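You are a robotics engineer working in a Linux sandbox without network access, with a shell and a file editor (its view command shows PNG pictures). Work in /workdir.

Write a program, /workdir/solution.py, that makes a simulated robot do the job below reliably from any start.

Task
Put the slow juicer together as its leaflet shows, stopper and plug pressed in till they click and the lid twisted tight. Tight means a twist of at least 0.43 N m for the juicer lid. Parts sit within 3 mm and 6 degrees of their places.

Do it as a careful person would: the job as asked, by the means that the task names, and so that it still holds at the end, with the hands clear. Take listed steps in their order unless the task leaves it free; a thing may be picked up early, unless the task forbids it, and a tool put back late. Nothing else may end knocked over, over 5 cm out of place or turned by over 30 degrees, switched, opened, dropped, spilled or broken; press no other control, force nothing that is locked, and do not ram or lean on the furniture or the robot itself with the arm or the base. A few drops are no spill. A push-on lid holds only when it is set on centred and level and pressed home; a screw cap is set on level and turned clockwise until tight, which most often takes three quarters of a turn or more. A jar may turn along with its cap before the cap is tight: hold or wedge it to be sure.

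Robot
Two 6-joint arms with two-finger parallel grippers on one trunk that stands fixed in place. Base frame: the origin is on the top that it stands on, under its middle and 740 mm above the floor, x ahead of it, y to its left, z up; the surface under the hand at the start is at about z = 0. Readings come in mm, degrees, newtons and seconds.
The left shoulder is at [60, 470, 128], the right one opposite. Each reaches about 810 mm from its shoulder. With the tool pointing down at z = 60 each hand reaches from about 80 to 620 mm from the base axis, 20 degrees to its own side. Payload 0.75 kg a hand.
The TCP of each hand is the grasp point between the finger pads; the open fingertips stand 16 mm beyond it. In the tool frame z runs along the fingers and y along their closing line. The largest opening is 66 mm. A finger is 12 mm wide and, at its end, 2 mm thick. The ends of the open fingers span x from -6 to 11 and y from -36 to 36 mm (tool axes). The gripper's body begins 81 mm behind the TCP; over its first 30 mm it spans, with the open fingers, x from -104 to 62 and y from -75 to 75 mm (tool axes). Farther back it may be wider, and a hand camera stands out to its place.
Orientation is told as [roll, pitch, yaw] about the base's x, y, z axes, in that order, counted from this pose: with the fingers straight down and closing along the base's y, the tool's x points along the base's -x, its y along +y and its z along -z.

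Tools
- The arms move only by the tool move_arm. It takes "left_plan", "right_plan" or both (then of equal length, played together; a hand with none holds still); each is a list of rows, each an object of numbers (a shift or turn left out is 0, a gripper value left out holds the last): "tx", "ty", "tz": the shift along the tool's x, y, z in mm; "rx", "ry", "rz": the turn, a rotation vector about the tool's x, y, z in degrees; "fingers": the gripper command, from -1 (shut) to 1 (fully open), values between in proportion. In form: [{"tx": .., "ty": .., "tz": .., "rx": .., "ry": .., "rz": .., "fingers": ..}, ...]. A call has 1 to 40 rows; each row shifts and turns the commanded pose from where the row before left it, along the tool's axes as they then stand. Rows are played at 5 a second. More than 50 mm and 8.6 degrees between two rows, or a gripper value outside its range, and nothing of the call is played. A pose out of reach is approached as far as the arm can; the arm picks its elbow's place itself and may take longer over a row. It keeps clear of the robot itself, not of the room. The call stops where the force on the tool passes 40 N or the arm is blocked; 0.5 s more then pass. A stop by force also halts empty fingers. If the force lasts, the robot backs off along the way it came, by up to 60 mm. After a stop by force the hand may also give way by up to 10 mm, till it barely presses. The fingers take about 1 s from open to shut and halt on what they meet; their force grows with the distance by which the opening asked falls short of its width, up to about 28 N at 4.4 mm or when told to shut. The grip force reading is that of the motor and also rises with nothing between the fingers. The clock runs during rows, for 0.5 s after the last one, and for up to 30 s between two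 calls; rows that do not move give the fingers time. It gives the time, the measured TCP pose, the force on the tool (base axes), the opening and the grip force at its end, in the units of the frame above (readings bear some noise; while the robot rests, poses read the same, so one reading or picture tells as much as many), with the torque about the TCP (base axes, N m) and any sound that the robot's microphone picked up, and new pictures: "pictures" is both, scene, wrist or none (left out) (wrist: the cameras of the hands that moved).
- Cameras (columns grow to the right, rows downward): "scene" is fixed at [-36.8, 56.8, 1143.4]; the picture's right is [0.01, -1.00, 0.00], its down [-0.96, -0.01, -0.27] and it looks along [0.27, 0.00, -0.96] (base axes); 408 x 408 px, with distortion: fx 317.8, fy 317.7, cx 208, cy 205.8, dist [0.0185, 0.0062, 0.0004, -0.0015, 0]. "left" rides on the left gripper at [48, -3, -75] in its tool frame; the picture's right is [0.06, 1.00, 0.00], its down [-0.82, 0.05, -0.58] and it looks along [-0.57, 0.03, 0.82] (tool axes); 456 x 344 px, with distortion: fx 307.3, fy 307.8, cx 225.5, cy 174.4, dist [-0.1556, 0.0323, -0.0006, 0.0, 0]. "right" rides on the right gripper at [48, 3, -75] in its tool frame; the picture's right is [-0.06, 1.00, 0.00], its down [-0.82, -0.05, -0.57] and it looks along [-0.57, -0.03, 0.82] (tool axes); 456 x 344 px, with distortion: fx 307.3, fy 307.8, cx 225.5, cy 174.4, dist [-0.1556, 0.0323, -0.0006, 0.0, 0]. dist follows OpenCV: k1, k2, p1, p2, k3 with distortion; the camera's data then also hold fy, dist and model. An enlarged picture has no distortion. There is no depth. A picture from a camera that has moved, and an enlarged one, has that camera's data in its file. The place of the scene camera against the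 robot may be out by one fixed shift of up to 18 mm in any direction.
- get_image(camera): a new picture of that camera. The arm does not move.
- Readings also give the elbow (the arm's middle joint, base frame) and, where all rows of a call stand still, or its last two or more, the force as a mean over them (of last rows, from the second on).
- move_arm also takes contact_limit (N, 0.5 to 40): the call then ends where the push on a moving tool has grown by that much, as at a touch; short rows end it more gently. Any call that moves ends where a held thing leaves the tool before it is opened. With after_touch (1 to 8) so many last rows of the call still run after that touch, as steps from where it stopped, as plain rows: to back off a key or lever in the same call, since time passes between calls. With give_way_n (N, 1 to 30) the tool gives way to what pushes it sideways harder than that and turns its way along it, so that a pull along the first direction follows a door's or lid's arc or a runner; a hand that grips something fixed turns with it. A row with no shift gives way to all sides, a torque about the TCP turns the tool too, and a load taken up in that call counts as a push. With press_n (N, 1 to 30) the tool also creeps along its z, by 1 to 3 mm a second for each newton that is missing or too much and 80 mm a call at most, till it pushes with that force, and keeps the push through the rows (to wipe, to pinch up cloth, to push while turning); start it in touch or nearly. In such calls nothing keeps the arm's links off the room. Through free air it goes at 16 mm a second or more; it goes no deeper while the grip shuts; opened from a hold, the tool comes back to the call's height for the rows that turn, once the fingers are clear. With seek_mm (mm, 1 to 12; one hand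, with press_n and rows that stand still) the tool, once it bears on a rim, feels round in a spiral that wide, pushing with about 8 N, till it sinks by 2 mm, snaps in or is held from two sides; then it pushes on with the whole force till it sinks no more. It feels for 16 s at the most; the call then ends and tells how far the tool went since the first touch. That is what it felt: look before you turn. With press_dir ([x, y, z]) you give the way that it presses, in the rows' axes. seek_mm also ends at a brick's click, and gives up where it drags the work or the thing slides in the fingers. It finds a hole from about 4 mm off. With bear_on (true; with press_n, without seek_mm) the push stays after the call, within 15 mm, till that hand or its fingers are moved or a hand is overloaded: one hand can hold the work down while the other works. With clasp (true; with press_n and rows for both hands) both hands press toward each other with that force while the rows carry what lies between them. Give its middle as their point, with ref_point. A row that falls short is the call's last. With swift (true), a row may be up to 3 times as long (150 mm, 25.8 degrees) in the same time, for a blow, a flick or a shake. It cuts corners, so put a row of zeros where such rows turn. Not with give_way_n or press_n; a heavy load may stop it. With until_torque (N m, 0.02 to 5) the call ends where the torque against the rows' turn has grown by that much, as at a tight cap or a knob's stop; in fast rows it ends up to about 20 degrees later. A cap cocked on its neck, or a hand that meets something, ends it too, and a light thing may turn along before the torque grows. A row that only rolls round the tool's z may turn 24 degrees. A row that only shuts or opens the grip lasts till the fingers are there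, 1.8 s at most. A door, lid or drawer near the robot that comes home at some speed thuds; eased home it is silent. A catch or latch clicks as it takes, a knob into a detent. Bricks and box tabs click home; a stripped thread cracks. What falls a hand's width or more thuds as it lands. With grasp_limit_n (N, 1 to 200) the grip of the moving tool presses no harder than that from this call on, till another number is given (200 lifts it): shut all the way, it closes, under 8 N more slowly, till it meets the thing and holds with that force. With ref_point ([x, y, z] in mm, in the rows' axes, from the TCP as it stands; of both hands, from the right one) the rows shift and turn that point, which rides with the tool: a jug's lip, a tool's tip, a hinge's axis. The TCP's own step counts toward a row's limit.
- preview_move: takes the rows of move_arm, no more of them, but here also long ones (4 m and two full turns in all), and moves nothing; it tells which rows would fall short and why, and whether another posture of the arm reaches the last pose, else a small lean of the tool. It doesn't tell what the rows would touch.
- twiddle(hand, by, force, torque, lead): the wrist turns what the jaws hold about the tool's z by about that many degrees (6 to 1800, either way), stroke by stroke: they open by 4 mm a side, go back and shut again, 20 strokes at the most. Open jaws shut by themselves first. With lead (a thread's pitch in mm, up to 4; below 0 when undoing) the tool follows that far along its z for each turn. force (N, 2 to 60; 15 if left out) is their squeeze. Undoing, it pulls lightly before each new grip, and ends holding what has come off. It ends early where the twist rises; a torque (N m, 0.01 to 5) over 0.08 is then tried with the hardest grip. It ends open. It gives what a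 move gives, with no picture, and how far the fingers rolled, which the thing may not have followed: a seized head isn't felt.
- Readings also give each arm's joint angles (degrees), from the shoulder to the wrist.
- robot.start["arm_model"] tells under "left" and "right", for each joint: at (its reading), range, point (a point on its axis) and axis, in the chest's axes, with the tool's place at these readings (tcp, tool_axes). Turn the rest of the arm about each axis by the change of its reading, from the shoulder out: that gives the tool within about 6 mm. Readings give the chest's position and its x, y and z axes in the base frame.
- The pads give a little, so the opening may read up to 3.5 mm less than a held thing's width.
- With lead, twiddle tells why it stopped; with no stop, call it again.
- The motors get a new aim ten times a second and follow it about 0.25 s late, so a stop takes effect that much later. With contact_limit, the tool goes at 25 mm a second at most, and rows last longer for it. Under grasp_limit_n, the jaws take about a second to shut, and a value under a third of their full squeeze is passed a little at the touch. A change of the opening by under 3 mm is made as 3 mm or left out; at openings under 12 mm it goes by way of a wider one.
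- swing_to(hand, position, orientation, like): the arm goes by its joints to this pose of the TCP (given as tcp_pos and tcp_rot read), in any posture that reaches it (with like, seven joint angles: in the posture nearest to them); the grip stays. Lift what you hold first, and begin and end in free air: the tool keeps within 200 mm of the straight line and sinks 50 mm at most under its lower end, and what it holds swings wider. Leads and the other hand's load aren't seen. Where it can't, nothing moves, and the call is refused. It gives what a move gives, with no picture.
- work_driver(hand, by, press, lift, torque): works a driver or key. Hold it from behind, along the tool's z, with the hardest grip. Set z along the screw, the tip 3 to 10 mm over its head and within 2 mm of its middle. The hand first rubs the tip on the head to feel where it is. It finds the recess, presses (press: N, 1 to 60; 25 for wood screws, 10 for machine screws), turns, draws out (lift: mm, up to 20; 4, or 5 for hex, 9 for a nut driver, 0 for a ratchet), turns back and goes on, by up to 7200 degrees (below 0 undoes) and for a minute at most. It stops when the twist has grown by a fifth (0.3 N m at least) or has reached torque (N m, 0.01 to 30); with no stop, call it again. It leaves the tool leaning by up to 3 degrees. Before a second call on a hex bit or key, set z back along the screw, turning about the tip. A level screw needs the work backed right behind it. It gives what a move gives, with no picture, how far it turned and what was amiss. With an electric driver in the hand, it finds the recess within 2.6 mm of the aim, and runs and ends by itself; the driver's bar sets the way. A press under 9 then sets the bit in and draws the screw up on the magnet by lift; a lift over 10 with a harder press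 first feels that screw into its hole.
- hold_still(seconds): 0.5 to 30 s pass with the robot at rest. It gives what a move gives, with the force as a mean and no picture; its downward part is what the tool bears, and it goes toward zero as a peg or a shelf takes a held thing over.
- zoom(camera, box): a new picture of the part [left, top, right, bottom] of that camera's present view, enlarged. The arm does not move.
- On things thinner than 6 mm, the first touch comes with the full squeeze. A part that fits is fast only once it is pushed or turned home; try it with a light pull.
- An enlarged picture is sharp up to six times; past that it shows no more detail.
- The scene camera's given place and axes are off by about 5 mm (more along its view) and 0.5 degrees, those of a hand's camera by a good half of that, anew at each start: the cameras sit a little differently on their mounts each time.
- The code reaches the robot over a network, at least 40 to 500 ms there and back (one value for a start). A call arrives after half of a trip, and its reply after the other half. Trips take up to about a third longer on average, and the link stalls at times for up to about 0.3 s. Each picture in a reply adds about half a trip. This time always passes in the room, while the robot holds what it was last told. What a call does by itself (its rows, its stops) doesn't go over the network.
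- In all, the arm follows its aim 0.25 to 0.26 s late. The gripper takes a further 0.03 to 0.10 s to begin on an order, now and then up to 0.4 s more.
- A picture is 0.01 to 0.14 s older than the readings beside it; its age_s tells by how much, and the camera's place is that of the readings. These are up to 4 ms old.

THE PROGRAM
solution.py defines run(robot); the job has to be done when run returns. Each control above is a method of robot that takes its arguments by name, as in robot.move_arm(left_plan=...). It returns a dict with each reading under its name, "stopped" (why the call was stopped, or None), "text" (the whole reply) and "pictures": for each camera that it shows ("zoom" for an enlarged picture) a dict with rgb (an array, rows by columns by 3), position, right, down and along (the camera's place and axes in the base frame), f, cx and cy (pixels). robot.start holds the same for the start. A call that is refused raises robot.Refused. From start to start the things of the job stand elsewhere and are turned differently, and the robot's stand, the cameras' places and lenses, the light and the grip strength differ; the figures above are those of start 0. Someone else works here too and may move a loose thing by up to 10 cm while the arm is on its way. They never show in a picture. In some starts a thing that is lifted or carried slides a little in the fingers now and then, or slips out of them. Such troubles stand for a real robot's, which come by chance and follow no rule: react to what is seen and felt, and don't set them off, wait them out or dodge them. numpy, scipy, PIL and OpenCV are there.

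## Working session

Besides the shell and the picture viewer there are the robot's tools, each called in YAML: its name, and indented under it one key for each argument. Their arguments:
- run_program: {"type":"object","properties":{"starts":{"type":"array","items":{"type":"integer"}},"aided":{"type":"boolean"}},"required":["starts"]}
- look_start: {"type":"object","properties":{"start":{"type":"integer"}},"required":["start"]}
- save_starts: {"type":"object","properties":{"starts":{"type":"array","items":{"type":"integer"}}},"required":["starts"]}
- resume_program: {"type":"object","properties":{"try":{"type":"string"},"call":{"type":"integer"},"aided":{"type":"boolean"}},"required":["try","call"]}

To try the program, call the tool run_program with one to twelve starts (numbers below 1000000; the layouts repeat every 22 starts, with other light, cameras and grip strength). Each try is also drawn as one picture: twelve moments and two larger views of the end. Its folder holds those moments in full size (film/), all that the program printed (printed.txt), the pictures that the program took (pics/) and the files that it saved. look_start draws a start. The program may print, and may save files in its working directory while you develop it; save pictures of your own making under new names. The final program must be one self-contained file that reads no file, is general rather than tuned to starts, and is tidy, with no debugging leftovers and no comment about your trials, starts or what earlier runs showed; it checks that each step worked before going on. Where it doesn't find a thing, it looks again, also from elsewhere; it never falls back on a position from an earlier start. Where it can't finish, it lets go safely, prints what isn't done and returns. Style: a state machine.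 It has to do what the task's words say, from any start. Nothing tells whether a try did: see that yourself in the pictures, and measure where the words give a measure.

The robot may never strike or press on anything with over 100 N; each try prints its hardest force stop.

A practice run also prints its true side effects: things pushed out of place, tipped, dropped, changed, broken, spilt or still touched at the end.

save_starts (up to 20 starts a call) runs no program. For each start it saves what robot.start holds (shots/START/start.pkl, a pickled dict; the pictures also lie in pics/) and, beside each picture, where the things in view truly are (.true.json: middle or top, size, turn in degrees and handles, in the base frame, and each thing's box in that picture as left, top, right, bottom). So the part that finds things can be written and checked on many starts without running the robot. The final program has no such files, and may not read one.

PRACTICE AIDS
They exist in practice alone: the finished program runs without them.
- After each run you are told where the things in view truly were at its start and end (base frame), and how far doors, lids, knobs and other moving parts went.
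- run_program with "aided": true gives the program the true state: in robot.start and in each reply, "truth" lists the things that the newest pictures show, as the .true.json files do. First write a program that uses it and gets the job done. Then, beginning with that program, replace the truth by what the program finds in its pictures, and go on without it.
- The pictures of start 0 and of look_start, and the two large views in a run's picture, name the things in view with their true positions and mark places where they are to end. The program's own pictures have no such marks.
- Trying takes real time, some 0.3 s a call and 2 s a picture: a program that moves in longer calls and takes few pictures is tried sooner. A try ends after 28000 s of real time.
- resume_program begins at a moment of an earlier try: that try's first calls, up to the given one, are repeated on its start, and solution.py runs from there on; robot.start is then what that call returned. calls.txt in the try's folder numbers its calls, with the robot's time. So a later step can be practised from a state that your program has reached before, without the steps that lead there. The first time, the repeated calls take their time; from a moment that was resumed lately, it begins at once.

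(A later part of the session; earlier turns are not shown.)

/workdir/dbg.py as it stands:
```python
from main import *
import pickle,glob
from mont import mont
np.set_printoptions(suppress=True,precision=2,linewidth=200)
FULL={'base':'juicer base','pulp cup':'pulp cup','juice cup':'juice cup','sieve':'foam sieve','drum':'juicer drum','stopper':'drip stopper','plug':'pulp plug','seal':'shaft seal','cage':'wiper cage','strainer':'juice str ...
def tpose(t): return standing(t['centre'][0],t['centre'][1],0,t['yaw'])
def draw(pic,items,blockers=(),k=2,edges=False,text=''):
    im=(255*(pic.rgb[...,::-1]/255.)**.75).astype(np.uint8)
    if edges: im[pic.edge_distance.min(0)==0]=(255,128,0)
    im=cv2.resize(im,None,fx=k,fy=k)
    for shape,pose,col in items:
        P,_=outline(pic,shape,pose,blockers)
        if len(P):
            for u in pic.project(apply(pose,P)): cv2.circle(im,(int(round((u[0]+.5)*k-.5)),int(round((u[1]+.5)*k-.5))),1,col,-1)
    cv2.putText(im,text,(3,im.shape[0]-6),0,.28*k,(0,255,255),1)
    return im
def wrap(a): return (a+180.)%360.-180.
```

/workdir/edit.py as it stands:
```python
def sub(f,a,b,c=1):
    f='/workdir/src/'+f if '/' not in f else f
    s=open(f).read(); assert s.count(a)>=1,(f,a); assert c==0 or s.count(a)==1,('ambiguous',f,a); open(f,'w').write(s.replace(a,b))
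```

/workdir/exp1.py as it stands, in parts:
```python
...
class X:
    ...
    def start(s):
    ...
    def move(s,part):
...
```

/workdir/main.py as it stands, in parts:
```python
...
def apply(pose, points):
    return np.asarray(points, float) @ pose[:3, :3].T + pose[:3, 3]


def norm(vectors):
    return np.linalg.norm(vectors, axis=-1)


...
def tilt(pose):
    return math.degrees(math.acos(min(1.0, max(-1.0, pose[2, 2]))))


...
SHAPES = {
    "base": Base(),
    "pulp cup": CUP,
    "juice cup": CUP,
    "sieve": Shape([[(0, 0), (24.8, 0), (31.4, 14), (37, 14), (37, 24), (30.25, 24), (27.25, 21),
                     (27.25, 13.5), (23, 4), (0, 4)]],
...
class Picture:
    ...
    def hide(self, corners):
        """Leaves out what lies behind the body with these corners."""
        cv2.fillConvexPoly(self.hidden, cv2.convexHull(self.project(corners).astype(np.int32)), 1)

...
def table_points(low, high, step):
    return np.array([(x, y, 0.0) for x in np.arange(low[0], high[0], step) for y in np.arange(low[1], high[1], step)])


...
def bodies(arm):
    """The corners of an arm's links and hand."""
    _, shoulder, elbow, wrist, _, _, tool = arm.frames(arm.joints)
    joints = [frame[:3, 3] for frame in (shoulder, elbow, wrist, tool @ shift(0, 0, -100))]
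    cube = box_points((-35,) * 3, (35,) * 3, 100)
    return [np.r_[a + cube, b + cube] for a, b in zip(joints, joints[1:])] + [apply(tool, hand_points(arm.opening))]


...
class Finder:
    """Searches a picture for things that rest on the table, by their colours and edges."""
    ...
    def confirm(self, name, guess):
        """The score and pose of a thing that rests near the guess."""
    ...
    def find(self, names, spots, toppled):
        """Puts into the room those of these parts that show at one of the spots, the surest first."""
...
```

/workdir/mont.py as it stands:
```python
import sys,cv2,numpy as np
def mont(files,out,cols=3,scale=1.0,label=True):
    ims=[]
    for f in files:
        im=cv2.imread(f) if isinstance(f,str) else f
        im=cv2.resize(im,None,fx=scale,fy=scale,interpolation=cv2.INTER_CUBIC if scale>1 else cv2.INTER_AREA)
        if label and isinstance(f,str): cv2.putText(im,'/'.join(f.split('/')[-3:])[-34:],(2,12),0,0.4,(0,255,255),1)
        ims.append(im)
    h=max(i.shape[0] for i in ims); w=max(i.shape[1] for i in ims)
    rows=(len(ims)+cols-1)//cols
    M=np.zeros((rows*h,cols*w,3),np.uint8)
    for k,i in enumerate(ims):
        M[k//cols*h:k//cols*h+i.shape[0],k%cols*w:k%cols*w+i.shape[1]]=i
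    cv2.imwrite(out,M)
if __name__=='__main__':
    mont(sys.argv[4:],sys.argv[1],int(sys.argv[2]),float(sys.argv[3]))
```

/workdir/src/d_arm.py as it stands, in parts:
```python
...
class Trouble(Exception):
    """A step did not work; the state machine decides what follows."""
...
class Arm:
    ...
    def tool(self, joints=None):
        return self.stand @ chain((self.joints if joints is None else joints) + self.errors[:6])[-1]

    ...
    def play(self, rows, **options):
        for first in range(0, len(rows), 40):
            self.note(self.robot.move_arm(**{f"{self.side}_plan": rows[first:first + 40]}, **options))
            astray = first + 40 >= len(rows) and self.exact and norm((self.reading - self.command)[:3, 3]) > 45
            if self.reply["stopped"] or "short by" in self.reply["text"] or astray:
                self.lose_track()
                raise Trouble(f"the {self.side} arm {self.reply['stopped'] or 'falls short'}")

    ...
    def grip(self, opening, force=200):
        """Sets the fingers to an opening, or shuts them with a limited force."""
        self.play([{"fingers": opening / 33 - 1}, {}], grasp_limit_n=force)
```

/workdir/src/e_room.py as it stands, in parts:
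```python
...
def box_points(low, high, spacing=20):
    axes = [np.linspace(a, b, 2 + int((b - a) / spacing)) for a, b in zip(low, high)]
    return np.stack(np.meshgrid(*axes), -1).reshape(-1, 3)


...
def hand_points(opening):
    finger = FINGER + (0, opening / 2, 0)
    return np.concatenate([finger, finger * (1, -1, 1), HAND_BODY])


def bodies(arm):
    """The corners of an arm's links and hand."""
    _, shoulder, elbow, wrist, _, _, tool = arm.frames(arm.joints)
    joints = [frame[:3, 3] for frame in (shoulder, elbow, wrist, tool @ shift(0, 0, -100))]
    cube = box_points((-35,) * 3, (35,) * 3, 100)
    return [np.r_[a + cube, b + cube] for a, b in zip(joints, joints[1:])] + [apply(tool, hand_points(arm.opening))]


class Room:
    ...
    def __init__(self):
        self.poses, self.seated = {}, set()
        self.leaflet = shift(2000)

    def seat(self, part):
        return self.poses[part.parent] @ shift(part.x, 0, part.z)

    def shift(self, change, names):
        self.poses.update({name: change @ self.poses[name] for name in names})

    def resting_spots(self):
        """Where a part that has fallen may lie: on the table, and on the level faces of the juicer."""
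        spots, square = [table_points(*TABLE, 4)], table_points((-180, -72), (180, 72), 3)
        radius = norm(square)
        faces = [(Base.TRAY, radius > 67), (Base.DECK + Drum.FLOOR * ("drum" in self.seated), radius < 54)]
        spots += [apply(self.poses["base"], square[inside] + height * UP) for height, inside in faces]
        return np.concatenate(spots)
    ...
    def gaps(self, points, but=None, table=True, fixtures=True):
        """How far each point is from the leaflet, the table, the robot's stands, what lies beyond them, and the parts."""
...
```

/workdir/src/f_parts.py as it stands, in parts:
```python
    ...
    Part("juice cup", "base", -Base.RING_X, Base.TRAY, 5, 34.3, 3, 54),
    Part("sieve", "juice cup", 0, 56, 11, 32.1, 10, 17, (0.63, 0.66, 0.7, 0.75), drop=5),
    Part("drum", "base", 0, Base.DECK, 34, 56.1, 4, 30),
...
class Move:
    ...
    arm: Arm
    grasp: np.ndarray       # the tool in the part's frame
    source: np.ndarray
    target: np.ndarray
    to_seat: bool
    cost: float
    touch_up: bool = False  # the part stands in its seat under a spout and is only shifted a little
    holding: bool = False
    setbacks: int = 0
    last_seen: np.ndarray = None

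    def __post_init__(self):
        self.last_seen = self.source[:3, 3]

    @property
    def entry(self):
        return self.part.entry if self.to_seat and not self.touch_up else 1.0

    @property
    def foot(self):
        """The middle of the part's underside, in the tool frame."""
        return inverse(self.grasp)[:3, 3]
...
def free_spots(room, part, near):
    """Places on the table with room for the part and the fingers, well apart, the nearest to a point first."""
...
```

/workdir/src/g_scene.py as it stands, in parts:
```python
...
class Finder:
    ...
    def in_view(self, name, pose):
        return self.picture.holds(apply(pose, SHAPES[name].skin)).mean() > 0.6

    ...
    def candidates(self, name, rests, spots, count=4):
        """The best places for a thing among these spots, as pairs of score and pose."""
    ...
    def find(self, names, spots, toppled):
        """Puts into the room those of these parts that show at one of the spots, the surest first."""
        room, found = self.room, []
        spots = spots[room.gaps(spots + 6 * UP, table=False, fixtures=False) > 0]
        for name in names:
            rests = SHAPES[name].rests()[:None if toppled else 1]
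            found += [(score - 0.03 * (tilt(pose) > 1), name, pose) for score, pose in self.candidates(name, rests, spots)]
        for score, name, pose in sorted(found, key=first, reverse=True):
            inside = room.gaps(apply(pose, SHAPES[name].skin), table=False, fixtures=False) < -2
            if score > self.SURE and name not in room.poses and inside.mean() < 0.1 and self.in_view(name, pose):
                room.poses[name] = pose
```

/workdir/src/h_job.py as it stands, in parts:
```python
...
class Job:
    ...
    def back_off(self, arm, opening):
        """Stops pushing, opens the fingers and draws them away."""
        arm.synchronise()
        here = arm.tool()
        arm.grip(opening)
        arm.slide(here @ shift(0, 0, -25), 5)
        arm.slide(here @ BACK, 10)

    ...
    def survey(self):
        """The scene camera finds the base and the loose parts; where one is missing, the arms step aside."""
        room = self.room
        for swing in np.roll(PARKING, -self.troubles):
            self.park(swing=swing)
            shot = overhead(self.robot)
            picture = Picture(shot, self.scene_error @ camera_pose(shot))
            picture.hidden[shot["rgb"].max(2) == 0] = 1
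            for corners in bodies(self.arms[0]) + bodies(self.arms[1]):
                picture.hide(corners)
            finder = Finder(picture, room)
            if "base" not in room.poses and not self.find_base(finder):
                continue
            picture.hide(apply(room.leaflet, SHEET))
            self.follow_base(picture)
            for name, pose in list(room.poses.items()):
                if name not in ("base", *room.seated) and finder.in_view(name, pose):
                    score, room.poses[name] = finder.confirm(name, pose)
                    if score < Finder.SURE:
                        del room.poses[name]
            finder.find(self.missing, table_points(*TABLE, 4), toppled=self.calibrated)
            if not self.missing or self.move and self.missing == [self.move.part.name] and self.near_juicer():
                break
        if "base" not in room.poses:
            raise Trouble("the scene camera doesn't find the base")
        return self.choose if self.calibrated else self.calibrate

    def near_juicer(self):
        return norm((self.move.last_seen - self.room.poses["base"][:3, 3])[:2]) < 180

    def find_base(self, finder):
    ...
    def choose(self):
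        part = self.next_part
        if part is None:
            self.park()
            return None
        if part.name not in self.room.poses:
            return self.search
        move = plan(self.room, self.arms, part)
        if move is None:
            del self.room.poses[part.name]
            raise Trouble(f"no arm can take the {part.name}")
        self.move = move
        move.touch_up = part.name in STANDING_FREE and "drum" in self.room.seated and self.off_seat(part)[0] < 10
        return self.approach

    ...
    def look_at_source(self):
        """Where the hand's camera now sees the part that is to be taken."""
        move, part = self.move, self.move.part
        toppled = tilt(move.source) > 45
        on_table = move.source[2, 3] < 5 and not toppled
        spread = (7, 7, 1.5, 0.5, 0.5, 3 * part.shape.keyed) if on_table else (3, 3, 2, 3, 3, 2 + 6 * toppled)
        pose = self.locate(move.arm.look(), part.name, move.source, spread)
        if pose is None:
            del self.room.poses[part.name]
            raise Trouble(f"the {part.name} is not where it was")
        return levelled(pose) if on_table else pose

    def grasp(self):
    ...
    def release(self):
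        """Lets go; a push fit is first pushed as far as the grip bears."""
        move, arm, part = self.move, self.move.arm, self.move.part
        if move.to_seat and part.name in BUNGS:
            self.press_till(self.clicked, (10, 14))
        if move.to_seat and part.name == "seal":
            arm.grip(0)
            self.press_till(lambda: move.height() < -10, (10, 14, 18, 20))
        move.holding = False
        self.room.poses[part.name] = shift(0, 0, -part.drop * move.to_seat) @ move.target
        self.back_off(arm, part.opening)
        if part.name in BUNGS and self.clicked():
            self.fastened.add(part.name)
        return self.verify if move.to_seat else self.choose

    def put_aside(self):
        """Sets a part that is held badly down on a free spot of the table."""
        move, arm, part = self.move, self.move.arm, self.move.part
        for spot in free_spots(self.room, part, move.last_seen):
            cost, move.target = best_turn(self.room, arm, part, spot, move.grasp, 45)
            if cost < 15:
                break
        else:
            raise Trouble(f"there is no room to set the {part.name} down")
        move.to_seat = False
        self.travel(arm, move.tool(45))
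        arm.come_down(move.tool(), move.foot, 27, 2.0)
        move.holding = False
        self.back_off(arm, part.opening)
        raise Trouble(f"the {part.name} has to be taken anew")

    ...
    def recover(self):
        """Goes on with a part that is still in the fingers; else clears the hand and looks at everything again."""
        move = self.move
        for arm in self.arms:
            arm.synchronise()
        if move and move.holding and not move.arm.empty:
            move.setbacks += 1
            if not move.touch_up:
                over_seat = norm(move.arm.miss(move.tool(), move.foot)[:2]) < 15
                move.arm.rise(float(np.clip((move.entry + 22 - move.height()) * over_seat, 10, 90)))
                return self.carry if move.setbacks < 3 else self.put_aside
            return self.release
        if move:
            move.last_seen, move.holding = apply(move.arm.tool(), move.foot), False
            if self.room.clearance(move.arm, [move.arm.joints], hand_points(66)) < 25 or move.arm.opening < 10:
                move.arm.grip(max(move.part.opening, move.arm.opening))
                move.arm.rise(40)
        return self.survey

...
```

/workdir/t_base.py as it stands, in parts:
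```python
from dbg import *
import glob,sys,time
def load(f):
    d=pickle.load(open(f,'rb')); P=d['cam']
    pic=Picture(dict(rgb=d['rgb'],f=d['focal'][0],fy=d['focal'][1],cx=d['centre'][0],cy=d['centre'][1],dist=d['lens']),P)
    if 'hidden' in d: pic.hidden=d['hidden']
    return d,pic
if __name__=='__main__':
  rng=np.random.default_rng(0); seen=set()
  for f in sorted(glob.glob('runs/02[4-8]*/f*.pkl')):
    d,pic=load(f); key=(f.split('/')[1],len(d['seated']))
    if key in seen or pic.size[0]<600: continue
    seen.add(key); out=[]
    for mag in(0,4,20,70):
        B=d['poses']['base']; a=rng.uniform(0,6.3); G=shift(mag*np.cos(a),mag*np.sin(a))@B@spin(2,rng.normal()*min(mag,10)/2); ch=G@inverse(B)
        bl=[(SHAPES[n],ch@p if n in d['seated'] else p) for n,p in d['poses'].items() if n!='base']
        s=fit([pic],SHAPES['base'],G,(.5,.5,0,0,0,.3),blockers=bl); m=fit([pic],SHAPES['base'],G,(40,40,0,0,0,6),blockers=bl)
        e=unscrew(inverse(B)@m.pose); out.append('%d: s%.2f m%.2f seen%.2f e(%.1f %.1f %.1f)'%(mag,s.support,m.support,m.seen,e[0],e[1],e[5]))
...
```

```bash
cd /workdir && cat > tmp/e1.py <<'EOF'
from edit import sub
sub('d_arm.py','''self.play([{"fingers": opening / 33 - 1}, {}], grasp_limit_n=force)''','''self.play([{"fingers": opening / 33 - 1}] + [{}] * 4, grasp_limit_n=force)''')
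sub('f_parts.py','(0.63, 0.66, 0.7, 0.75), drop=5)','(0.63, 0.66, 0.7, 0.75), drop=3)')
sub('h_job.py','''        move.holding = False
        self.room.poses[part.name] = shift(0, 0, -part.drop''','''        if part.name == "sieve":
            arm.grip(0, 5)      # the foam would spring out of a hard grip
        move.holding = False
        self.room.poses[part.name] = shift(0, 0, -part.drop''')
sub('e_room.py','''    """The corners of an arm's links and hand."""''','''    """The corners of an arm's stand, links and hand."""''')
sub('e_room.py','''    return [np.r_[a + cube, b + cube] for a, b in zip(joints, joints[1:])] + [apply(tool, hand_points(arm.opening))]''',
'''    stand = np.r_[box_points((-220, -55, -128), (55, 55, -60), 300), box_points((-45, -45, -60), (45, 45, 0), 300)]
    return [np.r_[a + cube, b + cube] for a, b in zip(joints, joints[1:])] + [
        apply(arm.stand, stand), apply(tool, hand_points(arm.opening))]''')
sub('e_room.py','''        self.leaflet = shift(2000)

''','''        self.leaflet = shift(2000)
        self.last_seen, self.in_vain = {}, []

    def lose(self, name):
        """Notes that a part isn't where it was thought to be."""
        self.in_vain.append((name, self.poses.pop(name)[:3, 3]))

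    def doubt(self, name, pose):
        """How much speaks against a part having got to this pose."""
        way = norm(pose[:3, 3] - self.last_seen.get(name, pose[:3, 3]))
        tried = sum(name == other and norm(pose[:3, 3] - place) < 15 for other, place in self.in_vain)
        return 0.04 * (tilt(pose) > 1) + np.clip((way - 110) / 1000, 0, 0.2) + 0.1 * tried

''')
sub('g_scene.py','''            found += [(score - 0.03 * (tilt(pose) > 1), name, pose) for score, pose in self.candidates(name, rests, spots)]
        for score, name, pose in sorted(found, key=first, reverse=True):
            inside = room.gaps(apply(pose, SHAPES[name].skin), table=False, fixtures=False) < -2
            if score > self.SURE and name not in room.poses and inside.mean() < 0.1 and self.in_view(name, pose):
                room.poses[name] = pose
''','''            found += [(score - room.doubt(name, pose), name, pose)
                      for score, pose in self.candidates(name, rests, spots) if score > self.SURE]
        for score, name, pose in sorted(found, key=first, reverse=True):
            inside = room.gaps(apply(pose, SHAPES[name].skin), table=False, fixtures=False) < -2
            if score > self.SURE / 2 and name not in room.poses and inside.mean() < 0.1 and self.in_view(name, pose):
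                room.poses[name] = pose
                room.last_seen.setdefault(name, pose[:3, 3])
''')
sub('h_job.py','''        if move is None:
            del self.room.poses[part.name]
''','''        if move is None:
            self.room.lose(part.name)
''')
sub('h_job.py','''        if pose is None:
            del self.room.poses[part.name]
            raise Trouble(f"the {part.name} is not where it was")
''','''        if pose is None:
            self.room.lose(part.name)
            raise Trouble(f"the {part.name} is not where it was")
        self.room.last_seen[part.name] = pose[:3, 3]
''')
sub('f_parts.py','''    setbacks: int = 0
    last_seen: np.ndarray = None

    def __post_init__(self):
        self.last_seen = self.source[:3, 3]
''','''    setbacks: int = 0
''')
sub('h_job.py','''            if not self.missing or self.move and self.missing == [self.move.part.name] and self.near_juicer():''','''            if all(map(self.near_juicer, self.missing)):''')
sub('h_job.py','''    def near_juicer(self):
        return norm((self.move.last_seen - self.room.poses["base"][:3, 3])[:2]) < 180
''','''    def near_juicer(self, name):
        """Whether a part was last seen so near the juicer that this, not an arm, may hide it."""
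        room = self.room
        return name in room.last_seen and norm((room.last_seen[name] - room.poses["base"][:3, 3])[:2]) < 180
''')
sub('h_job.py','free_spots(self.room, part, move.last_seen)','free_spots(self.room, part, move.source[:3, 3])')
sub('h_job.py','''        if move:
            move.last_seen, move.holding = apply(move.arm.tool(), move.foot), False
''','''        if move and move.holding:
            self.room.last_seen[move.part.name], move.holding = apply(move.arm.tool(), move.foot), False
        if move:
''')
sub('h_job.py','''        move.holding = False
        self.room.poses[part.name] = shift(0, 0, -part.drop''','''        move.holding, self.room.last_seen[part.name] = False, move.target[:3, 3]
        self.room.poses[part.name] = shift(0, 0, -part.drop''')
sub('h_job.py','''        move.holding = False
        self.back_off(arm, part.opening)
        raise''','''        move.holding, self.room.last_seen[part.name] = False, move.target[:3, 3]
        self.back_off(arm, part.opening)
        raise''')
EOF
python tmp/e1.py && ./build.sh && python lint.py; grep -n "last_seen" src/*.py; cat edit.py
```

```text
unused local arc in __init__
unused local x in __init__
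unused local cube in bodies
unused local random in route
unused globals set()
unused attrs set()
long []
src/e_room.py:40:        self.last_seen, self.in_vain = {}, []
src/e_room.py:48:        way = norm(pose[:3, 3] - self.last_seen.get(name, pose[:3, 3]))
src/g_scene.py:155:                room.last_seen.setdefault(name, pose[:3, 3])
src/h_job.py:156:        return name in room.last_seen and norm((room.last_seen[name] - room.poses["base"][:3, 3])[:2]) < 180
src/h_job.py:261:        self.room.last_seen[part.name] = pose[:3, 3]
src/h_job.py:356:        move.holding, self.room.last_seen[part.name] = False, move.target[:3, 3]
src/h_job.py:375:        move.holding, self.room.last_seen[part.name] = False, move.target[:3, 3]
src/h_job.py:514:            self.room.last_seen[move.part.name], move.holding = apply(move.arm.tool(), move.foot), False
def sub(f,a,b,c=1):
    f='/workdir/src/'+f if '/' not in f else f
    s=open(f).read(); assert s.count(a)>=1,(f,a); assert c==0 or s.count(a)==1,('ambiguous',f,a); open(f,'w').write(s.replace(a,b))
```

```bash
cd /workdir && cat > tmp/t1.py <<'EOF'
import sys; sys.path.insert(0,'/workdir')
from t_base import *
st=pickle.load(open('/workdir/shots/3/start.pkl','rb'))
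class R: start=st
job=Job(R)
for f in ['f004','f005','f006']:
    d,pic=load(f'runs/031_start3/{f}.pkl'); room=job.room; room.poses=dict(d['poses']); del room.poses['pulp cup']; room.leaflet=d['leaflet']
    for a in job.arms: pic.hide(bodies(a)[-2])
    room.last_seen={'pulp cup':np.array([206,-481,0.])}
    F=Finder(pic,room); F.find(['pulp cup'],table_points(*TABLE,4),True); P=room.poses.get('pulp cup'); print(P[:3,3],tilt(P),F.confirm('pulp cup',P)[0])
pic.rgb=(pic.rgb*(1-.6*pic.hidden[...,None])).astype(np.uint8)
cv2.imwrite('tmp/a.jpg',cv2.resize(draw(pic,[(SHAPES['pulp cup'],P,(0,255,0))],k=1),None,fx=.6,fy=.6))
EOF
python tmp/t1.py
```

```text
[ 286.38 -465.09   -0.  ] 2.7160202361215215e-05 0.607098285668318
[ 286.38 -465.09   -0.  ] 2.7173618120176678e-05 0.5925507506909474
[ 286.39 -465.08   -0.  ] 2.706610585638289e-05 0.6167357784630795
```

run_program:
  starts: [5,7,9,10,11]
  aided: true

```text
start 5: the program ran to its end; ended at 1187 s after 664 calls; force stops 0; side effects: none; picture: runs/032_start5/film.png
truly, at the start (base frame, mm): juicer base middle [285.0, -52.0, 69.0], turned -93.0 degrees; juice cup middle [261.0, -330.0, 35.0], turned -107.0 degrees; pulp cup middle [242.0, -459.0, 35.0], turned 1.0 degrees; foam sieve middle [75.0, -294.0, 12.0], turned 123.0 degrees; juicer drum middle [460.0, 116.0, 25.0], turned -84.0 degrees; shaft seal middle [445.0, -127.0, 5.0], turned -67.0 degrees; wiper cage middle [387.0, -355.0, 28.0], turned -90.0 degrees; juice strainer middle [526.0, -365.0, 33.0], turned 171.0 degrees; juicer auger middle [353.0, -486.0, 35.0], turned 125.0 degrees; feed hopper middle [455.0, -229.0, 18.0], turned -95.0 degrees; food pusher middle [104.0, 128.0, 40.0], turned -88.0 degrees; drip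 stopper middle [120.0, -31.0, 11.0], turned 37.0 degrees; pulp plug middle [83.0, -102.0, 11.0], turned -142.0 degrees; juicer lid middle [235.0, 268.0, 46.0], turned -169.0 degrees; puzzle slider middle [325.0, 480.0, 14.0], turned -90.0 degrees; puzzle wheel middle [445.0, 535.0, 11.0], turned -90.0 degrees
truly, at the end (base frame, mm): juicer base middle [285.0, -52.0, 69.0], turned -93.0 degrees; juice cup middle [291.0, 80.0, 47.0], turned -52.0 degrees; pulp cup middle [278.0, -183.0, 47.0], turned 59.0 degrees; foam sieve middle [291.0, 80.0, 80.0], turned 147.0 degrees; juicer drum middle [285.0, -52.0, 130.0], turned -94.0 degrees; feed hopper middle [284.0, -52.0, 243.0], turned -22.0 degrees; food pusher middle [284.0, -53.0, 234.0], turned -121.0 degrees; drip stopper middle [290.0, 26.0, 130.0], turned 95.0 degrees; pulp plug middle [279.0, -131.0, 130.0], turned -151.0 degrees; juicer lid middle [285.0, -52.0, 191.0], turned 2.0 degrees; puzzle board middle [310.0, 810.0, 33.0], turned -90.0 degrees; feeder leaflet middle [429.0, -950.0, 133.0], turned -90.0 degrees; feeder cover middle [150.0, -715.0, 15.0], turned -90.0 degrees; nectar basin middle [150.0, -950.0, 34.0], turned -90.0 degrees; wheel knob middle [465.0, 660.0, 11.0], turned -90.0 degrees; locking bone middle [235.0, 565.0, 11.0], turned -90.0 degrees
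verify: the juice cup is 2.1 mm beside and -0.3 mm above its place, tilted by 0 degrees

start 7: the program ran to its end; ended at 1001 s after 551 calls; force stops 0; side effects: none; picture: runs/032_start7/film.png
truly, at the start (base frame, mm): juicer base middle [348.0, -46.0, 69.0], turned -87.0 degrees; juice cup middle [297.0, -338.0, 35.0], turned -91.0 degrees; pulp cup middle [313.0, -457.0, 35.0], turned -117.0 degrees; foam sieve middle [108.0, -203.0, 12.0], turned 71.0 degrees; juicer drum middle [515.0, 170.0, 25.0], turned -87.0 degrees; shaft seal middle [128.0, 64.0, 5.0], turned -92.0 degrees; wiper cage middle [478.0, -370.0, 28.0], turned -91.0 degrees; juice strainer middle [521.0, -48.0, 33.0], turned 21.0 degrees; juicer auger middle [618.0, -402.0, 35.0], turned 68.0 degrees; feed hopper middle [515.0, -206.0, 18.0], turned -76.0 degrees; food pusher middle [203.0, 36.0, 40.0], turned 2.0 degrees; drip stopper middle [231.0, -187.0, 11.0], turned -174.0 degrees; pulp plug middle [226.0, 107.0, 11.0], turned -62.0 degrees; juicer lid middle [343.0, 314.0, 46.0], turned 128.0 degrees; juicer leaflet middle [688.0, -57.0, 133.0], turned -90.0 degrees
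truly, at the end (base frame, mm): juicer base middle [348.0, -46.0, 69.0], turned -87.0 degrees; juice cup middle [340.0, 84.0, 47.0], turned -75.0 degrees; pulp cup middle [356.0, -177.0, 47.0], turned -82.0 degrees; foam sieve middle [340.0, 84.0, 80.0], turned 36.0 degrees; juicer drum middle [348.0, -45.0, 130.0], turned -86.0 degrees; shaft seal middle [348.0, -46.0, 126.0], turned -63.0 degrees; wiper cage middle [478.0, -370.0, 28.0], turned -91.0 degrees; juice strainer middle [521.0, -48.0, 33.0], turned 21.0 degrees; juicer auger middle [618.0, -402.0, 35.0], turned 68.0 degrees; feed hopper middle [515.0, -206.0, 18.0], turned -76.0 degrees; food pusher middle [203.0, 36.0, 40.0], turned 2.0 degrees; drip stopper middle [342.0, 32.0, 130.0], turned 160.0 degrees; pulp plug middle [353.0, -124.0, 130.0], turned 168.0 degrees; juicer lid middle [343.0, 314.0, 46.0], turned 128.0 degrees; feeder cover middle [200.0, -715.0, 15.0], turned -90.0 degrees; nectar basin middle [200.0, -950.0, 34.0], turned -90.0 degrees
push_seal: the seal doesn't go down the shaft
grasp: the right arm stopped in row 7 (right hand): the held thing left the tool; the commanded pose is now the measured one
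grasp: the right arm stopped in row 5 (right hand): the held thing left the tool; the commanded pose is now the measured one
grasp: the right arm stopped in row 5 (right hand): the held thing left the tool; the commanded pose is now the measured one
grasp: the right arm stopped in row 6 (right hand): the held thing left the tool; the commanded pose is now the measured one
grasp: the right arm stopped in row 5 (right hand): the held thing left the tool; the commanded pose is now the measured one
grasp: the right arm stopped in row 8 (right hand): the held thing left the tool; the commanded pose is now the measured one
grasp: the right arm stopped in row 5 (right hand): the held thing left the tool; the commanded pose is now the measured one
grasp: the right arm stopped in row 5 (right hand): the held thing left the tool; the commanded pose is now the measured one
Not done: the seal is not in its place.
Not done: the cage is not in its place.
Not done: the strainer is not in its place.
Not done: the auger is not in its place.
Not done: the lid is not in its place.
Not done: the hopper is not in its place.
Not done: the pusher is not in its place.

start 9: the program ran to its end; ended at 1212 s after 569 calls; force stops 0; side effects: none; picture: runs/032_start9/film.png
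truly, at the start (base frame, mm): juicer base middle [361.0, -65.0, 69.0], turned -90.0 degrees; juice cup middle [267.0, -417.0, 35.0], turned -94.0 degrees; pulp cup middle [516.0, -340.0, 35.0], turned -160.0 degrees; foam sieve middle [217.0, -182.0, 12.0], turned 110.0 degrees; juicer drum middle [521.0, 203.0, 25.0], turned -90.0 degrees; shaft seal middle [228.0, -43.0, 5.0], turned -127.0 degrees; wiper cage middle [490.0, -500.0, 28.0], turned -118.0 degrees; juice strainer middle [649.0, -372.0, 33.0], turned 163.0 degrees; juicer auger middle [290.0, -329.0, 35.0], turned -88.0 degrees; feed hopper middle [514.0, -227.0, 18.0], turned -92.0 degrees; food pusher middle [307.0, 162.0, 40.0], turned -153.0 degrees; drip stopper middle [155.0, 61.0, 11.0], turned -20.0 degrees; pulp plug middle [245.0, 94.0, 11.0], turned 128.0 degrees; juicer lid middle [357.0, 317.0, 46.0], turned 116.0 degrees; locking bone middle [285.0, 480.0, 11.0], turned -90.0 degrees; puzzle slider middle [375.0, 480.0, 14.0], turned -90.0 degrees
truly, at the end (base frame, mm): juicer base middle [361.0, -65.0, 69.0], turned -90.0 degrees; juice cup middle [358.0, 67.0, 47.0], turned -68.0 degrees; pulp cup middle [363.0, -195.0, 47.0], turned -128.0 degrees; foam sieve middle [359.0, 67.0, 80.0], turned 153.0 degrees; juicer drum middle [361.0, -67.0, 130.0], turned -89.0 degrees; shaft seal middle [361.0, -65.0, 118.0], turned -93.0 degrees; wiper cage middle [360.0, -65.0, 138.0], turned -45.0 degrees; juice strainer middle [360.0, -66.0, 143.0], turned -108.0 degrees; juicer auger middle [355.0, -351.0, 29.0], turned 123.0 degrees; feed hopper middle [514.0, -227.0, 18.0], turned -92.0 degrees; food pusher middle [307.0, 162.0, 40.0], turned -153.0 degrees; drip stopper middle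 [359.0, 11.0, 130.0], turned -6.0 degrees; pulp plug middle [363.0, -146.0, 130.0], turned -171.0 degrees; juicer lid middle [357.0, 317.0, 46.0], turned 116.0 degrees; puzzle board middle [360.0, 810.0, 33.0], turned -90.0 degrees; feeder cover middle [200.0, -715.0, 15.0], turned -90.0 degrees
carry: the right arm stopped in row 13 (right hand): the held thing left the tool; the commanded pose is now the measured one
approach: the auger is not where it was
choose: no arm can take the auger
choose: no arm can take the auger
grasp: the auger has moved
grasp: the auger has moved
approach: the auger is not where it was
choose: no arm can take the auger
approach: the auger is not where it was
Not done: the auger is not in its place.
Not done: the lid is not in its place.
Not done: the hopper is not in its place.
Not done: the pusher is not in its place.

start 10: the program ran to its end; ended at 1486 s after 740 calls; force stops 0; side effects: none; picture: runs/032_start10/film.png
truly, at the start (base frame, mm): juicer base middle [320.0, -70.0, 69.0], turned -90.0 degrees; juice cup middle [262.0, -336.0, 35.0], turned -96.0 degrees; pulp cup middle [296.0, -445.0, 35.0], turned -127.0 degrees; foam sieve middle [184.0, -242.0, 12.0], turned -86.0 degrees; juicer drum middle [469.0, 189.0, 25.0], turned -90.0 degrees; shaft seal middle [98.0, -147.0, 5.0], turned 30.0 degrees; wiper cage middle [70.0, -268.0, 28.0], turned 88.0 degrees; juice strainer middle [417.0, -321.0, 33.0], turned 172.0 degrees; juicer auger middle [457.0, -475.0, 35.0], turned -162.0 degrees; feed hopper middle [466.0, -193.0, 18.0], turned -95.0 degrees; food pusher middle [122.0, -26.0, 40.0], turned -135.0 degrees; drip stopper middle [215.0, 110.0, 11.0], turned 7.0 degrees;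 pulp plug middle [176.0, -121.0, 11.0], turned 43.0 degrees; juicer lid middle [241.0, 258.0, 46.0], turned -98.0 degrees; puzzle slider middle [325.0, 480.0, 14.0], turned -90.0 degrees; locking bone middle [235.0, 480.0, 11.0], turned -90.0 degrees
truly, at the end (base frame, mm): juicer base middle [320.0, -70.0, 69.0], turned -90.0 degrees; juice cup middle [322.0, 61.0, 47.0], turned -36.0 degrees; pulp cup middle [321.0, -203.0, 47.0], turned -84.0 degrees; foam sieve middle [321.0, 61.0, 80.0], turned 15.0 degrees; juicer drum middle [320.0, -71.0, 130.0], turned -91.0 degrees; feed hopper middle [320.0, -70.0, 243.0], turned -92.0 degrees; food pusher middle [319.0, -70.0, 234.0], turned -150.0 degrees; drip stopper middle [322.0, 7.0, 130.0], turned -114.0 degrees; pulp plug middle [318.0, -149.0, 130.0], turned 70.0 degrees; juicer lid middle [320.0, -71.0, 191.0], turned 106.0 degrees; feeder leaflet middle [429.0, -950.0, 133.0], turned -90.0 degrees; feeder cover middle [150.0, -715.0, 15.0], turned -90.0 degrees; nectar basin middle [150.0, -950.0, 34.0], turned -90.0 degrees; wheel knob middle [465.0, 660.0, 11.0], turned -90.0 degrees; puzzle slider middle [325.0, 565.0, 14.0], turned -90.0 degrees; puzzle leaflet middle [634.0, 810.0, 133.0], turned -90.0 degrees
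verify: the sieve is 2.2 mm beside and -0.8 mm above its place, tilted by 1 degrees
carry: the right arm stopped in row 4 (right hand): the held thing left the tool; the commanded pose is now the measured one

start 11: the program ran to its end; ended at 1275 s after 697 calls; force stops 0; side effects: none; picture: runs/032_start11/film.png
truly, at the start (base frame, mm): juicer base middle [316.0, -68.0, 69.0], turned -88.0 degrees; juice cup middle [201.0, -364.0, 35.0], turned -13.0 degrees; pulp cup middle [205.0, -494.0, 35.0], turned -75.0 degrees; foam sieve middle [139.0, -177.0, 12.0], turned 162.0 degrees; juicer drum middle [475.0, 190.0, 25.0], turned -90.0 degrees; shaft seal middle [146.0, -57.0, 5.0], turned -68.0 degrees; wiper cage middle [386.0, -331.0, 28.0], turned -106.0 degrees; juice strainer middle [650.0, -369.0, 33.0], turned 115.0 degrees; juicer auger middle [389.0, -454.0, 35.0], turned 111.0 degrees; feed hopper middle [475.0, -200.0, 18.0], turned -90.0 degrees; food pusher middle [142.0, 31.0, 40.0], turned 45.0 degrees; drip stopper middle [471.0, -40.0, 11.0], turned -68.0 degrees; pulp plug middle [284.0, -353.0, 11.0], turned -167.0 degrees; juicer lid middle [149.0, 243.0, 46.0], turned 113.0 degrees; puzzle slider middle [325.0, 480.0, 14.0], turned -90.0 degrees; locking bone middle [235.0, 480.0, 11.0], turned -90.0 degrees
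truly, at the end (base frame, mm): juicer base middle [316.0, -68.0, 69.0], turned -88.0 degrees; juice cup middle [314.0, 63.0, 47.0], turned 45.0 degrees; pulp cup middle [321.0, -200.0, 47.0], turned -43.0 degrees; foam sieve middle [313.0, 63.0, 80.0], turned -177.0 degrees; juicer drum middle [316.0, -68.0, 130.0], turned -89.0 degrees; feed hopper middle [316.0, -68.0, 243.0], turned -72.0 degrees; food pusher middle [316.0, -68.0, 234.0], turned 16.0 degrees; drip stopper middle [315.0, 10.0, 130.0], turned -63.0 degrees; pulp plug middle [317.0, -147.0, 130.0], turned -102.0 degrees; juicer lid middle [316.0, -68.0, 191.0], turned -59.0 degrees; puzzle board middle [310.0, 810.0, 33.0], turned -90.0 degrees; feeder leaflet middle [429.0, -950.0, 133.0], turned -90.0 degrees; feeder cover middle [150.0, -715.0, 15.0], turned -90.0 degrees; nectar basin middle [150.0, -950.0, 34.0], turned -90.0 degrees; hiding cup middle [465.0, 840.0, 21.0], turned -90.0 degrees; wheel knob middle [465.0, 660.0, 11.0], turned -90.0 degrees
verify: the sieve is 2.1 mm beside and -0.4 mm above its place, tilted by 0 degrees
click: the stopper doesn't click
```

```bash
cd /workdir; python brief.py runs/032_start7 | sed -n '/== seal/,$p' | head -5 | cut -c1-1200; python brief.py runs/032_start9 | sed -n '/== seal/,$p' | cut -c1-900
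```

```text
== seal right lean 10 cost 1.9   call 249 t 428 l l g h h d p10:17.8 p14:16.3 p18:11.9 p20:1.0 L(0.80 e[0, 1, 0] t3.3/9) > push_seal call 295 G(0.2 -0.1 18.2) p12:23.8 p16:22.7 p20:22.5 MOVED[317](seal [0, 0, -2] t10) p23:21.7 p26:21.1 p28:20.3 MOVED[320](seal [0, 0, -2] t10) p30:19.4 p30:18.2 MOVED[322](seal [0, 0, -2] t10) TROUBLE push_seal the seal doesn't go down the shaft > recover call 325 > survey call 327
== seal right lean 10 cost 0.9   call 337 t 586 L(0.83 e[0, 0, 2] t8.4/10) L(0.82 e[0, 0, 2] t10.2/10) g [350] stopped in row 7 (right hand): the held thing left the tool; the commanded pose is now the measured one TROUBLE grasp the right arm stopped in row 7 (right hand): the held thing left the tool; the commanded pose is now the measured one > recover call 350 > survey call 353 find True missing ['seal'] > search call 362 L(0.83 e[0, 0, 2] t9.3/8)
== seal right lean 10 cost 2.2   call 365 t 651 L(0.87 e[0, 0, 1] t10.0/8) L(0.72 e[0, 0, 1] t10.0/8) g [378] stopped in row 5 (right hand): the held thing left the tool; the commanded pose is now the measured one TROUBLE grasp the right arm stopped in row 5 (right hand): the held thing left the tool; the commanded pose is now the measured one > recover call 378 > survey call 381 find True missing ['seal'] > search call 389 L(0.87 e[0, 0, 2] t14.1/9)
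== seal right lean 20 cost 2.3   call 391 t 701 L(0.81 e[0, 0, 1] t9.8/9) L(0.72 e[0, 0, 1] t9.7/9) g [404] stopped in row 5 (right hand): the held thing left the tool; the commanded pose is now the measured one TROUBLE grasp the right arm stopped in row 5 (right hand): the held thing left the tool; the commanded pose is now the measured one > recover call 404 > survey call 407 find True missing ['seal'] > search call 417 L(0.79 e[1, 0, 1] t8.3/9)
== seal right lean 10 cost 2.3   call 421 t 758 L(0.80 e[0, 0, 1] t8.6/9) L(0.77 e[0, 0, 1] t9.6/9) g [434] stopped in row 6 (right hand): the held thing left the tool; the commanded pose is now the measured one TROUBLE grasp the right arm stopped in row 6 (right hand): the held thing left the tool; the commanded pose is now the measured one > recover call 434 > survey call 437 find True missing ['seal'] > search call 446 L(0.86 e[0, 0, 2] t13.7/8)
== seal right lean 10 cost 2.1   call 300 t 676 l l g h h d p10:3.4 l > push_seal call 340 G(1.1 -0.7 3.5) L(0.81 e[0, 0, 1] t4.4/9)
== cage right lean 0 cost 4.0   call 364 t 796 L(0.83 e[-4, -1, -2] t0.0/0) L(0.82 e[-4, -1, -2] t0.2/0) g H(0.90 0.1 1.0 -0.1 0.5 0.1 1.8 e[-4, 0, -2] t1) h d l
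== strainer right lean 10 cost 2.3   call 401 t 857 L(0.93 e[-2, -2, -1] t0.1/0) L(0.90 e[-3, -2, -1] t0.1/0) G(-0.6 0.5 -2.6) h h d l
== auger right lean 10 cost 0.3   call 448 t 933 l l g h [462] stopped in row 13 (right hand): the held thing left the tool; the commanded pose is now the measured one TROUBLE carry the right arm stopped in row 13 (right hand): the held thing left the tool; the commanded pose is now the measured one > recover call 462 > survey call 465 auger 0.55 at [359.3 -359.2] z68.3 tilt 172 T[355.0 -351.0] z-16 tilt 135 yaw 123
== auger right lean 140 cost 3.2 RELAY [370.0 -320.0]  call 474 t 976 L(FAILED0.51 e[0, -16, 84] t170.9/135) TROUBLE approach the auger is not where it was > recover call 478 > survey call 478 auger 0.49 at [355.1 -348.6] z47.3 tilt 128 T[355.0 -351.0] z-16 tilt 135 yaw 123 TROUBLE choose no arm can take the auger > recover call 487 > survey call 487 auger 0.44 at [362.9 -360.9] z47.3 tilt 128 T[355.0 -351.0] z-16 tilt 135 yaw 123 TROUBLE choose no arm can take the auger > recover call 496 > survey call 496 auger 0.50 at [360.2 -364.4] z68.3 tilt 172 T[355.0 -351.0] z-16 tilt 135 yaw 123
== auger right lean 140 cost 3.0 RELAY [350.0 -320.0]  call 505 t 1052 L(0.53 e[1, -13, 86] t174.5/135) L(0.80 e[6, -13, 85] t178.0/135) TROUBLE grasp the auger has moved > recover call 514 > survey call 516
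== auger right lean 140 cost 2.7 RELAY [350.0 -320.0]  call 525 t 1097 L(0.52 e[1, -14, 86] t177.8/135) L(0.67 e[6, -13, 86] t176.7/135) TROUBLE grasp the auger has moved > recover call 533 > survey call 535
== auger right lean 140 cost 1.6 RELAY [370.0 -320.0]  call 543 t 1132 L(FAILED0.44 e[-1, -17, 84] t178.5/135) TROUBLE approach the auger is not where it was > recover call 545 > survey call 545 auger 0.41 at [361.6 -361.5] z47.3 tilt 128 T[355.0 -351.0] z-16 tilt 135 yaw 123 TROUBLE choose no arm can take the auger > recover call 555 > survey call 555 auger 0.35 at [359.9 -366.7] z-0.0 tilt 0 T[355.0 -351.0] z-16 tilt 135 yaw 123
== auger right lean 10 cost 0.3   call 564 t 1184 L(FAILED0.38 e[0, -2, 16] t0.4/135) TROUBLE approach the auger is not where it was > give_up call 567
END t 1211 calls 569 |base T[361 -65] z0 |pulp cup T[363 -195] z12 |juice cup T[358 67] z12 |sieve T[359 67] z68 |drum T[361 -67] z105 |stopper T[359 11] z119 |plug T[363 -146] z119 |seal T[361 -65] z111 tilt 9 |cage T[360 -65] z110 |strainer T[360 -66] z110 |auger T[355 -351] z-16 tilt 135 |lid T[357 317] z0 |hopper T[514 -227] z0 |pusher T[307 162] z0 |
```

```bash
cd /workdir && ls runs/032_start9/*auger* runs/032_start9/film | head -40; ls runs/032_start7/*seal* | head -8; python mont.py tmp/a.jpg 3 0.6 $(ls runs/032_start9/d*auger*.jpg | sed -n '1,7p') $(ls runs/032_start7/d*seal*.jpg | sed -n '5,6p'); sed -n '/== seal/,/== seal/p' runs/032_start7/log.txt | head -32 | cut -c1-200
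```

```text
runs/032_start9/d054_auger_look.jpg
runs/032_start9/d055_auger_look.jpg
runs/032_start9/d056_auger_hold.jpg
runs/032_start9/d058_auger_look.jpg
runs/032_start9/d062_auger_look.jpg
runs/032_start9/d063_auger_look.jpg
runs/032_start9/d065_auger_look.jpg
runs/032_start9/d066_auger_look.jpg
runs/032_start9/d068_auger_look.jpg
runs/032_start9/d071_auger_look.jpg

runs/032_start9/film:
00_0s.png
01_65s.png
02_122s.png
03_183s.png
04_255s.png
05_352s.png
06_548s.png
07_762s.png
08_977s.png
09_1053s.png
10_1161s.png
11_1212s.png
runs/032_start7/d037_seal_look.jpg
runs/032_start7/d038_seal_look.jpg
runs/032_start7/d039_seal_hold.jpg
runs/032_start7/d040_seal_hold.jpg
runs/032_start7/d041_seal_look.jpg
runs/032_start7/d043_seal_look.jpg
runs/032_start7/d044_seal_look.jpg
runs/032_start7/d046_seal_look.jpg
== seal right lean 10 cost 1.9   call 249 t 428 real 443
  look seal  sup 0.81 seen 0.72 col 0.56 [0.7 1.3 -1.7] at [128.7 66.3] z-1.7 tilt 0.2 T[128.0 64.0] z0 tilt 0 yaw -92
  look seal  sup 0.81 seen 0.72 col 0.66 [-0.0 -0.1 0.6] at [128.7 66.3] z-1.1 tilt 0.1 T[128.0 64.0] z0 tilt 0 yaw -92
   [262] come_down [0.2 -0.2 -0.2] P -1/4.4 -1/-0.3 -2/7.0 -1/2.0 -0/-0.2
  hold sup 0.68 seen 0.60 k 0.81 n 1 [0.4 0.9 -1.4 -0.1 -1.1 -0.2] open 20.5 tilt 0.9 at [128.1 65.2] z25.7 T[127.0 63.0] z26 tilt 1 yaw -92
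  hold sup 0.68 seen 0.61 k 0.81 n 1 [0.6 -0.1 -0.9 -0.7 1.2 0.9] open 20.5 tilt 2.2 at [346.5 -49.0] z157.1 T[347.0 -48.0] z156 tilt 2 yaw -74
   [285] come_down  -1.4 foot [-0.0 0.2 -1.4] tilt 0.8 [3.8 5.5 7.3] 23.6 P -20/4.3 -18/2.0 -17/-2.5 -15/12.6 -13/9.4 -11/4.9 -9/2.6 -6/1.3 -4/0.8 -4/-1.4
   [287] press 10 tips [0.9 1.0 17.8] elbow 72 [3.1 6.0 14.3] 22.4
   [288] press 14 tips [0.8 1.3 16.3] elbow 72 [2.8 5.5 17.5] 22.4
   [289] press 18 tips [1.1 1.9 11.9] elbow 74 [0.8 4.2 21.1] 22.0
   [290] press 20 tips [1.8 2.5 1.0] elbow 76 [2.2 6.9 25.0] 19.4
    [292] MOVED drum [349.0 -47.0 130.0] [348.0 -45.0 130.0] 0
    [293] MOVED plug [355.0 -125.0 130.0] [353.0 -124.0 130.0] 0
  look seal  sup 0.80 seen 0.44 col 0.39 [0.4 0.6 4.5] at [348.5 -45.1] z124.5 tilt 3.3 T[348.0 -46.0] z124 tilt 9 yaw -60
 > push_seal call 295 t 514 real 553
   [313] come_down [0.2 -0.1 18.2] P -24/4.5 -25/2.4 -24/-0.7 -22/25.3 -22/22.9 -19/18.5 -17/18.3 -13/18.3 -11/18.2
   [314] press 12 tips [0.5 -0.4 23.8] elbow 58 [7.5 11.3 17.5] 19.8
   [315] press 16 tips [0.8 -0.6 22.7] elbow 60 [4.9 8.2 21.1] 20.1
   [316] press 20 tips [0.7 -0.8 22.5] elbow 61 [2.7 5.6 26.3] 20.1
    [317] MOVED seal [348.0 -46.0 131.0] [348.0 -46.0 129.0] 10
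   [317] press 23 tips [0.6 -0.9 21.7] elbow 61 [1.3 1.5 24.7] 20.1
   [318] press 26 tips [0.7 -1.0 21.1] elbow 63 [0.5 1.5 28.4] 20.1
   [319] press 28 tips [0.4 -0.9 20.3] elbow 63 [-1.1 -0.2 29.9] 20.1
    [320] MOVED seal [348.0 -46.0 129.0] [348.0 -46.0 127.0] 10
   [320] press 30 tips [0.6 -0.7 19.4] elbow 64 [-0.4 2.2 36.6] 20.1
   [321] press 30 tips [0.6 -0.9 18.2] elbow 64 [-1.2 0.2 35.7] 20.1
    [322] MOVED seal [348.0 -46.0 127.0] [348.0 -46.0 125.0] 10
 TROUBLE push_seal the seal doesn't go down the shaft
 > recover call 325 t 569 real 631
 > survey call 327 t 573 real 633
  find True missing []
== seal right lean 10 cost 0.9   call 337 t 586 real 648
```

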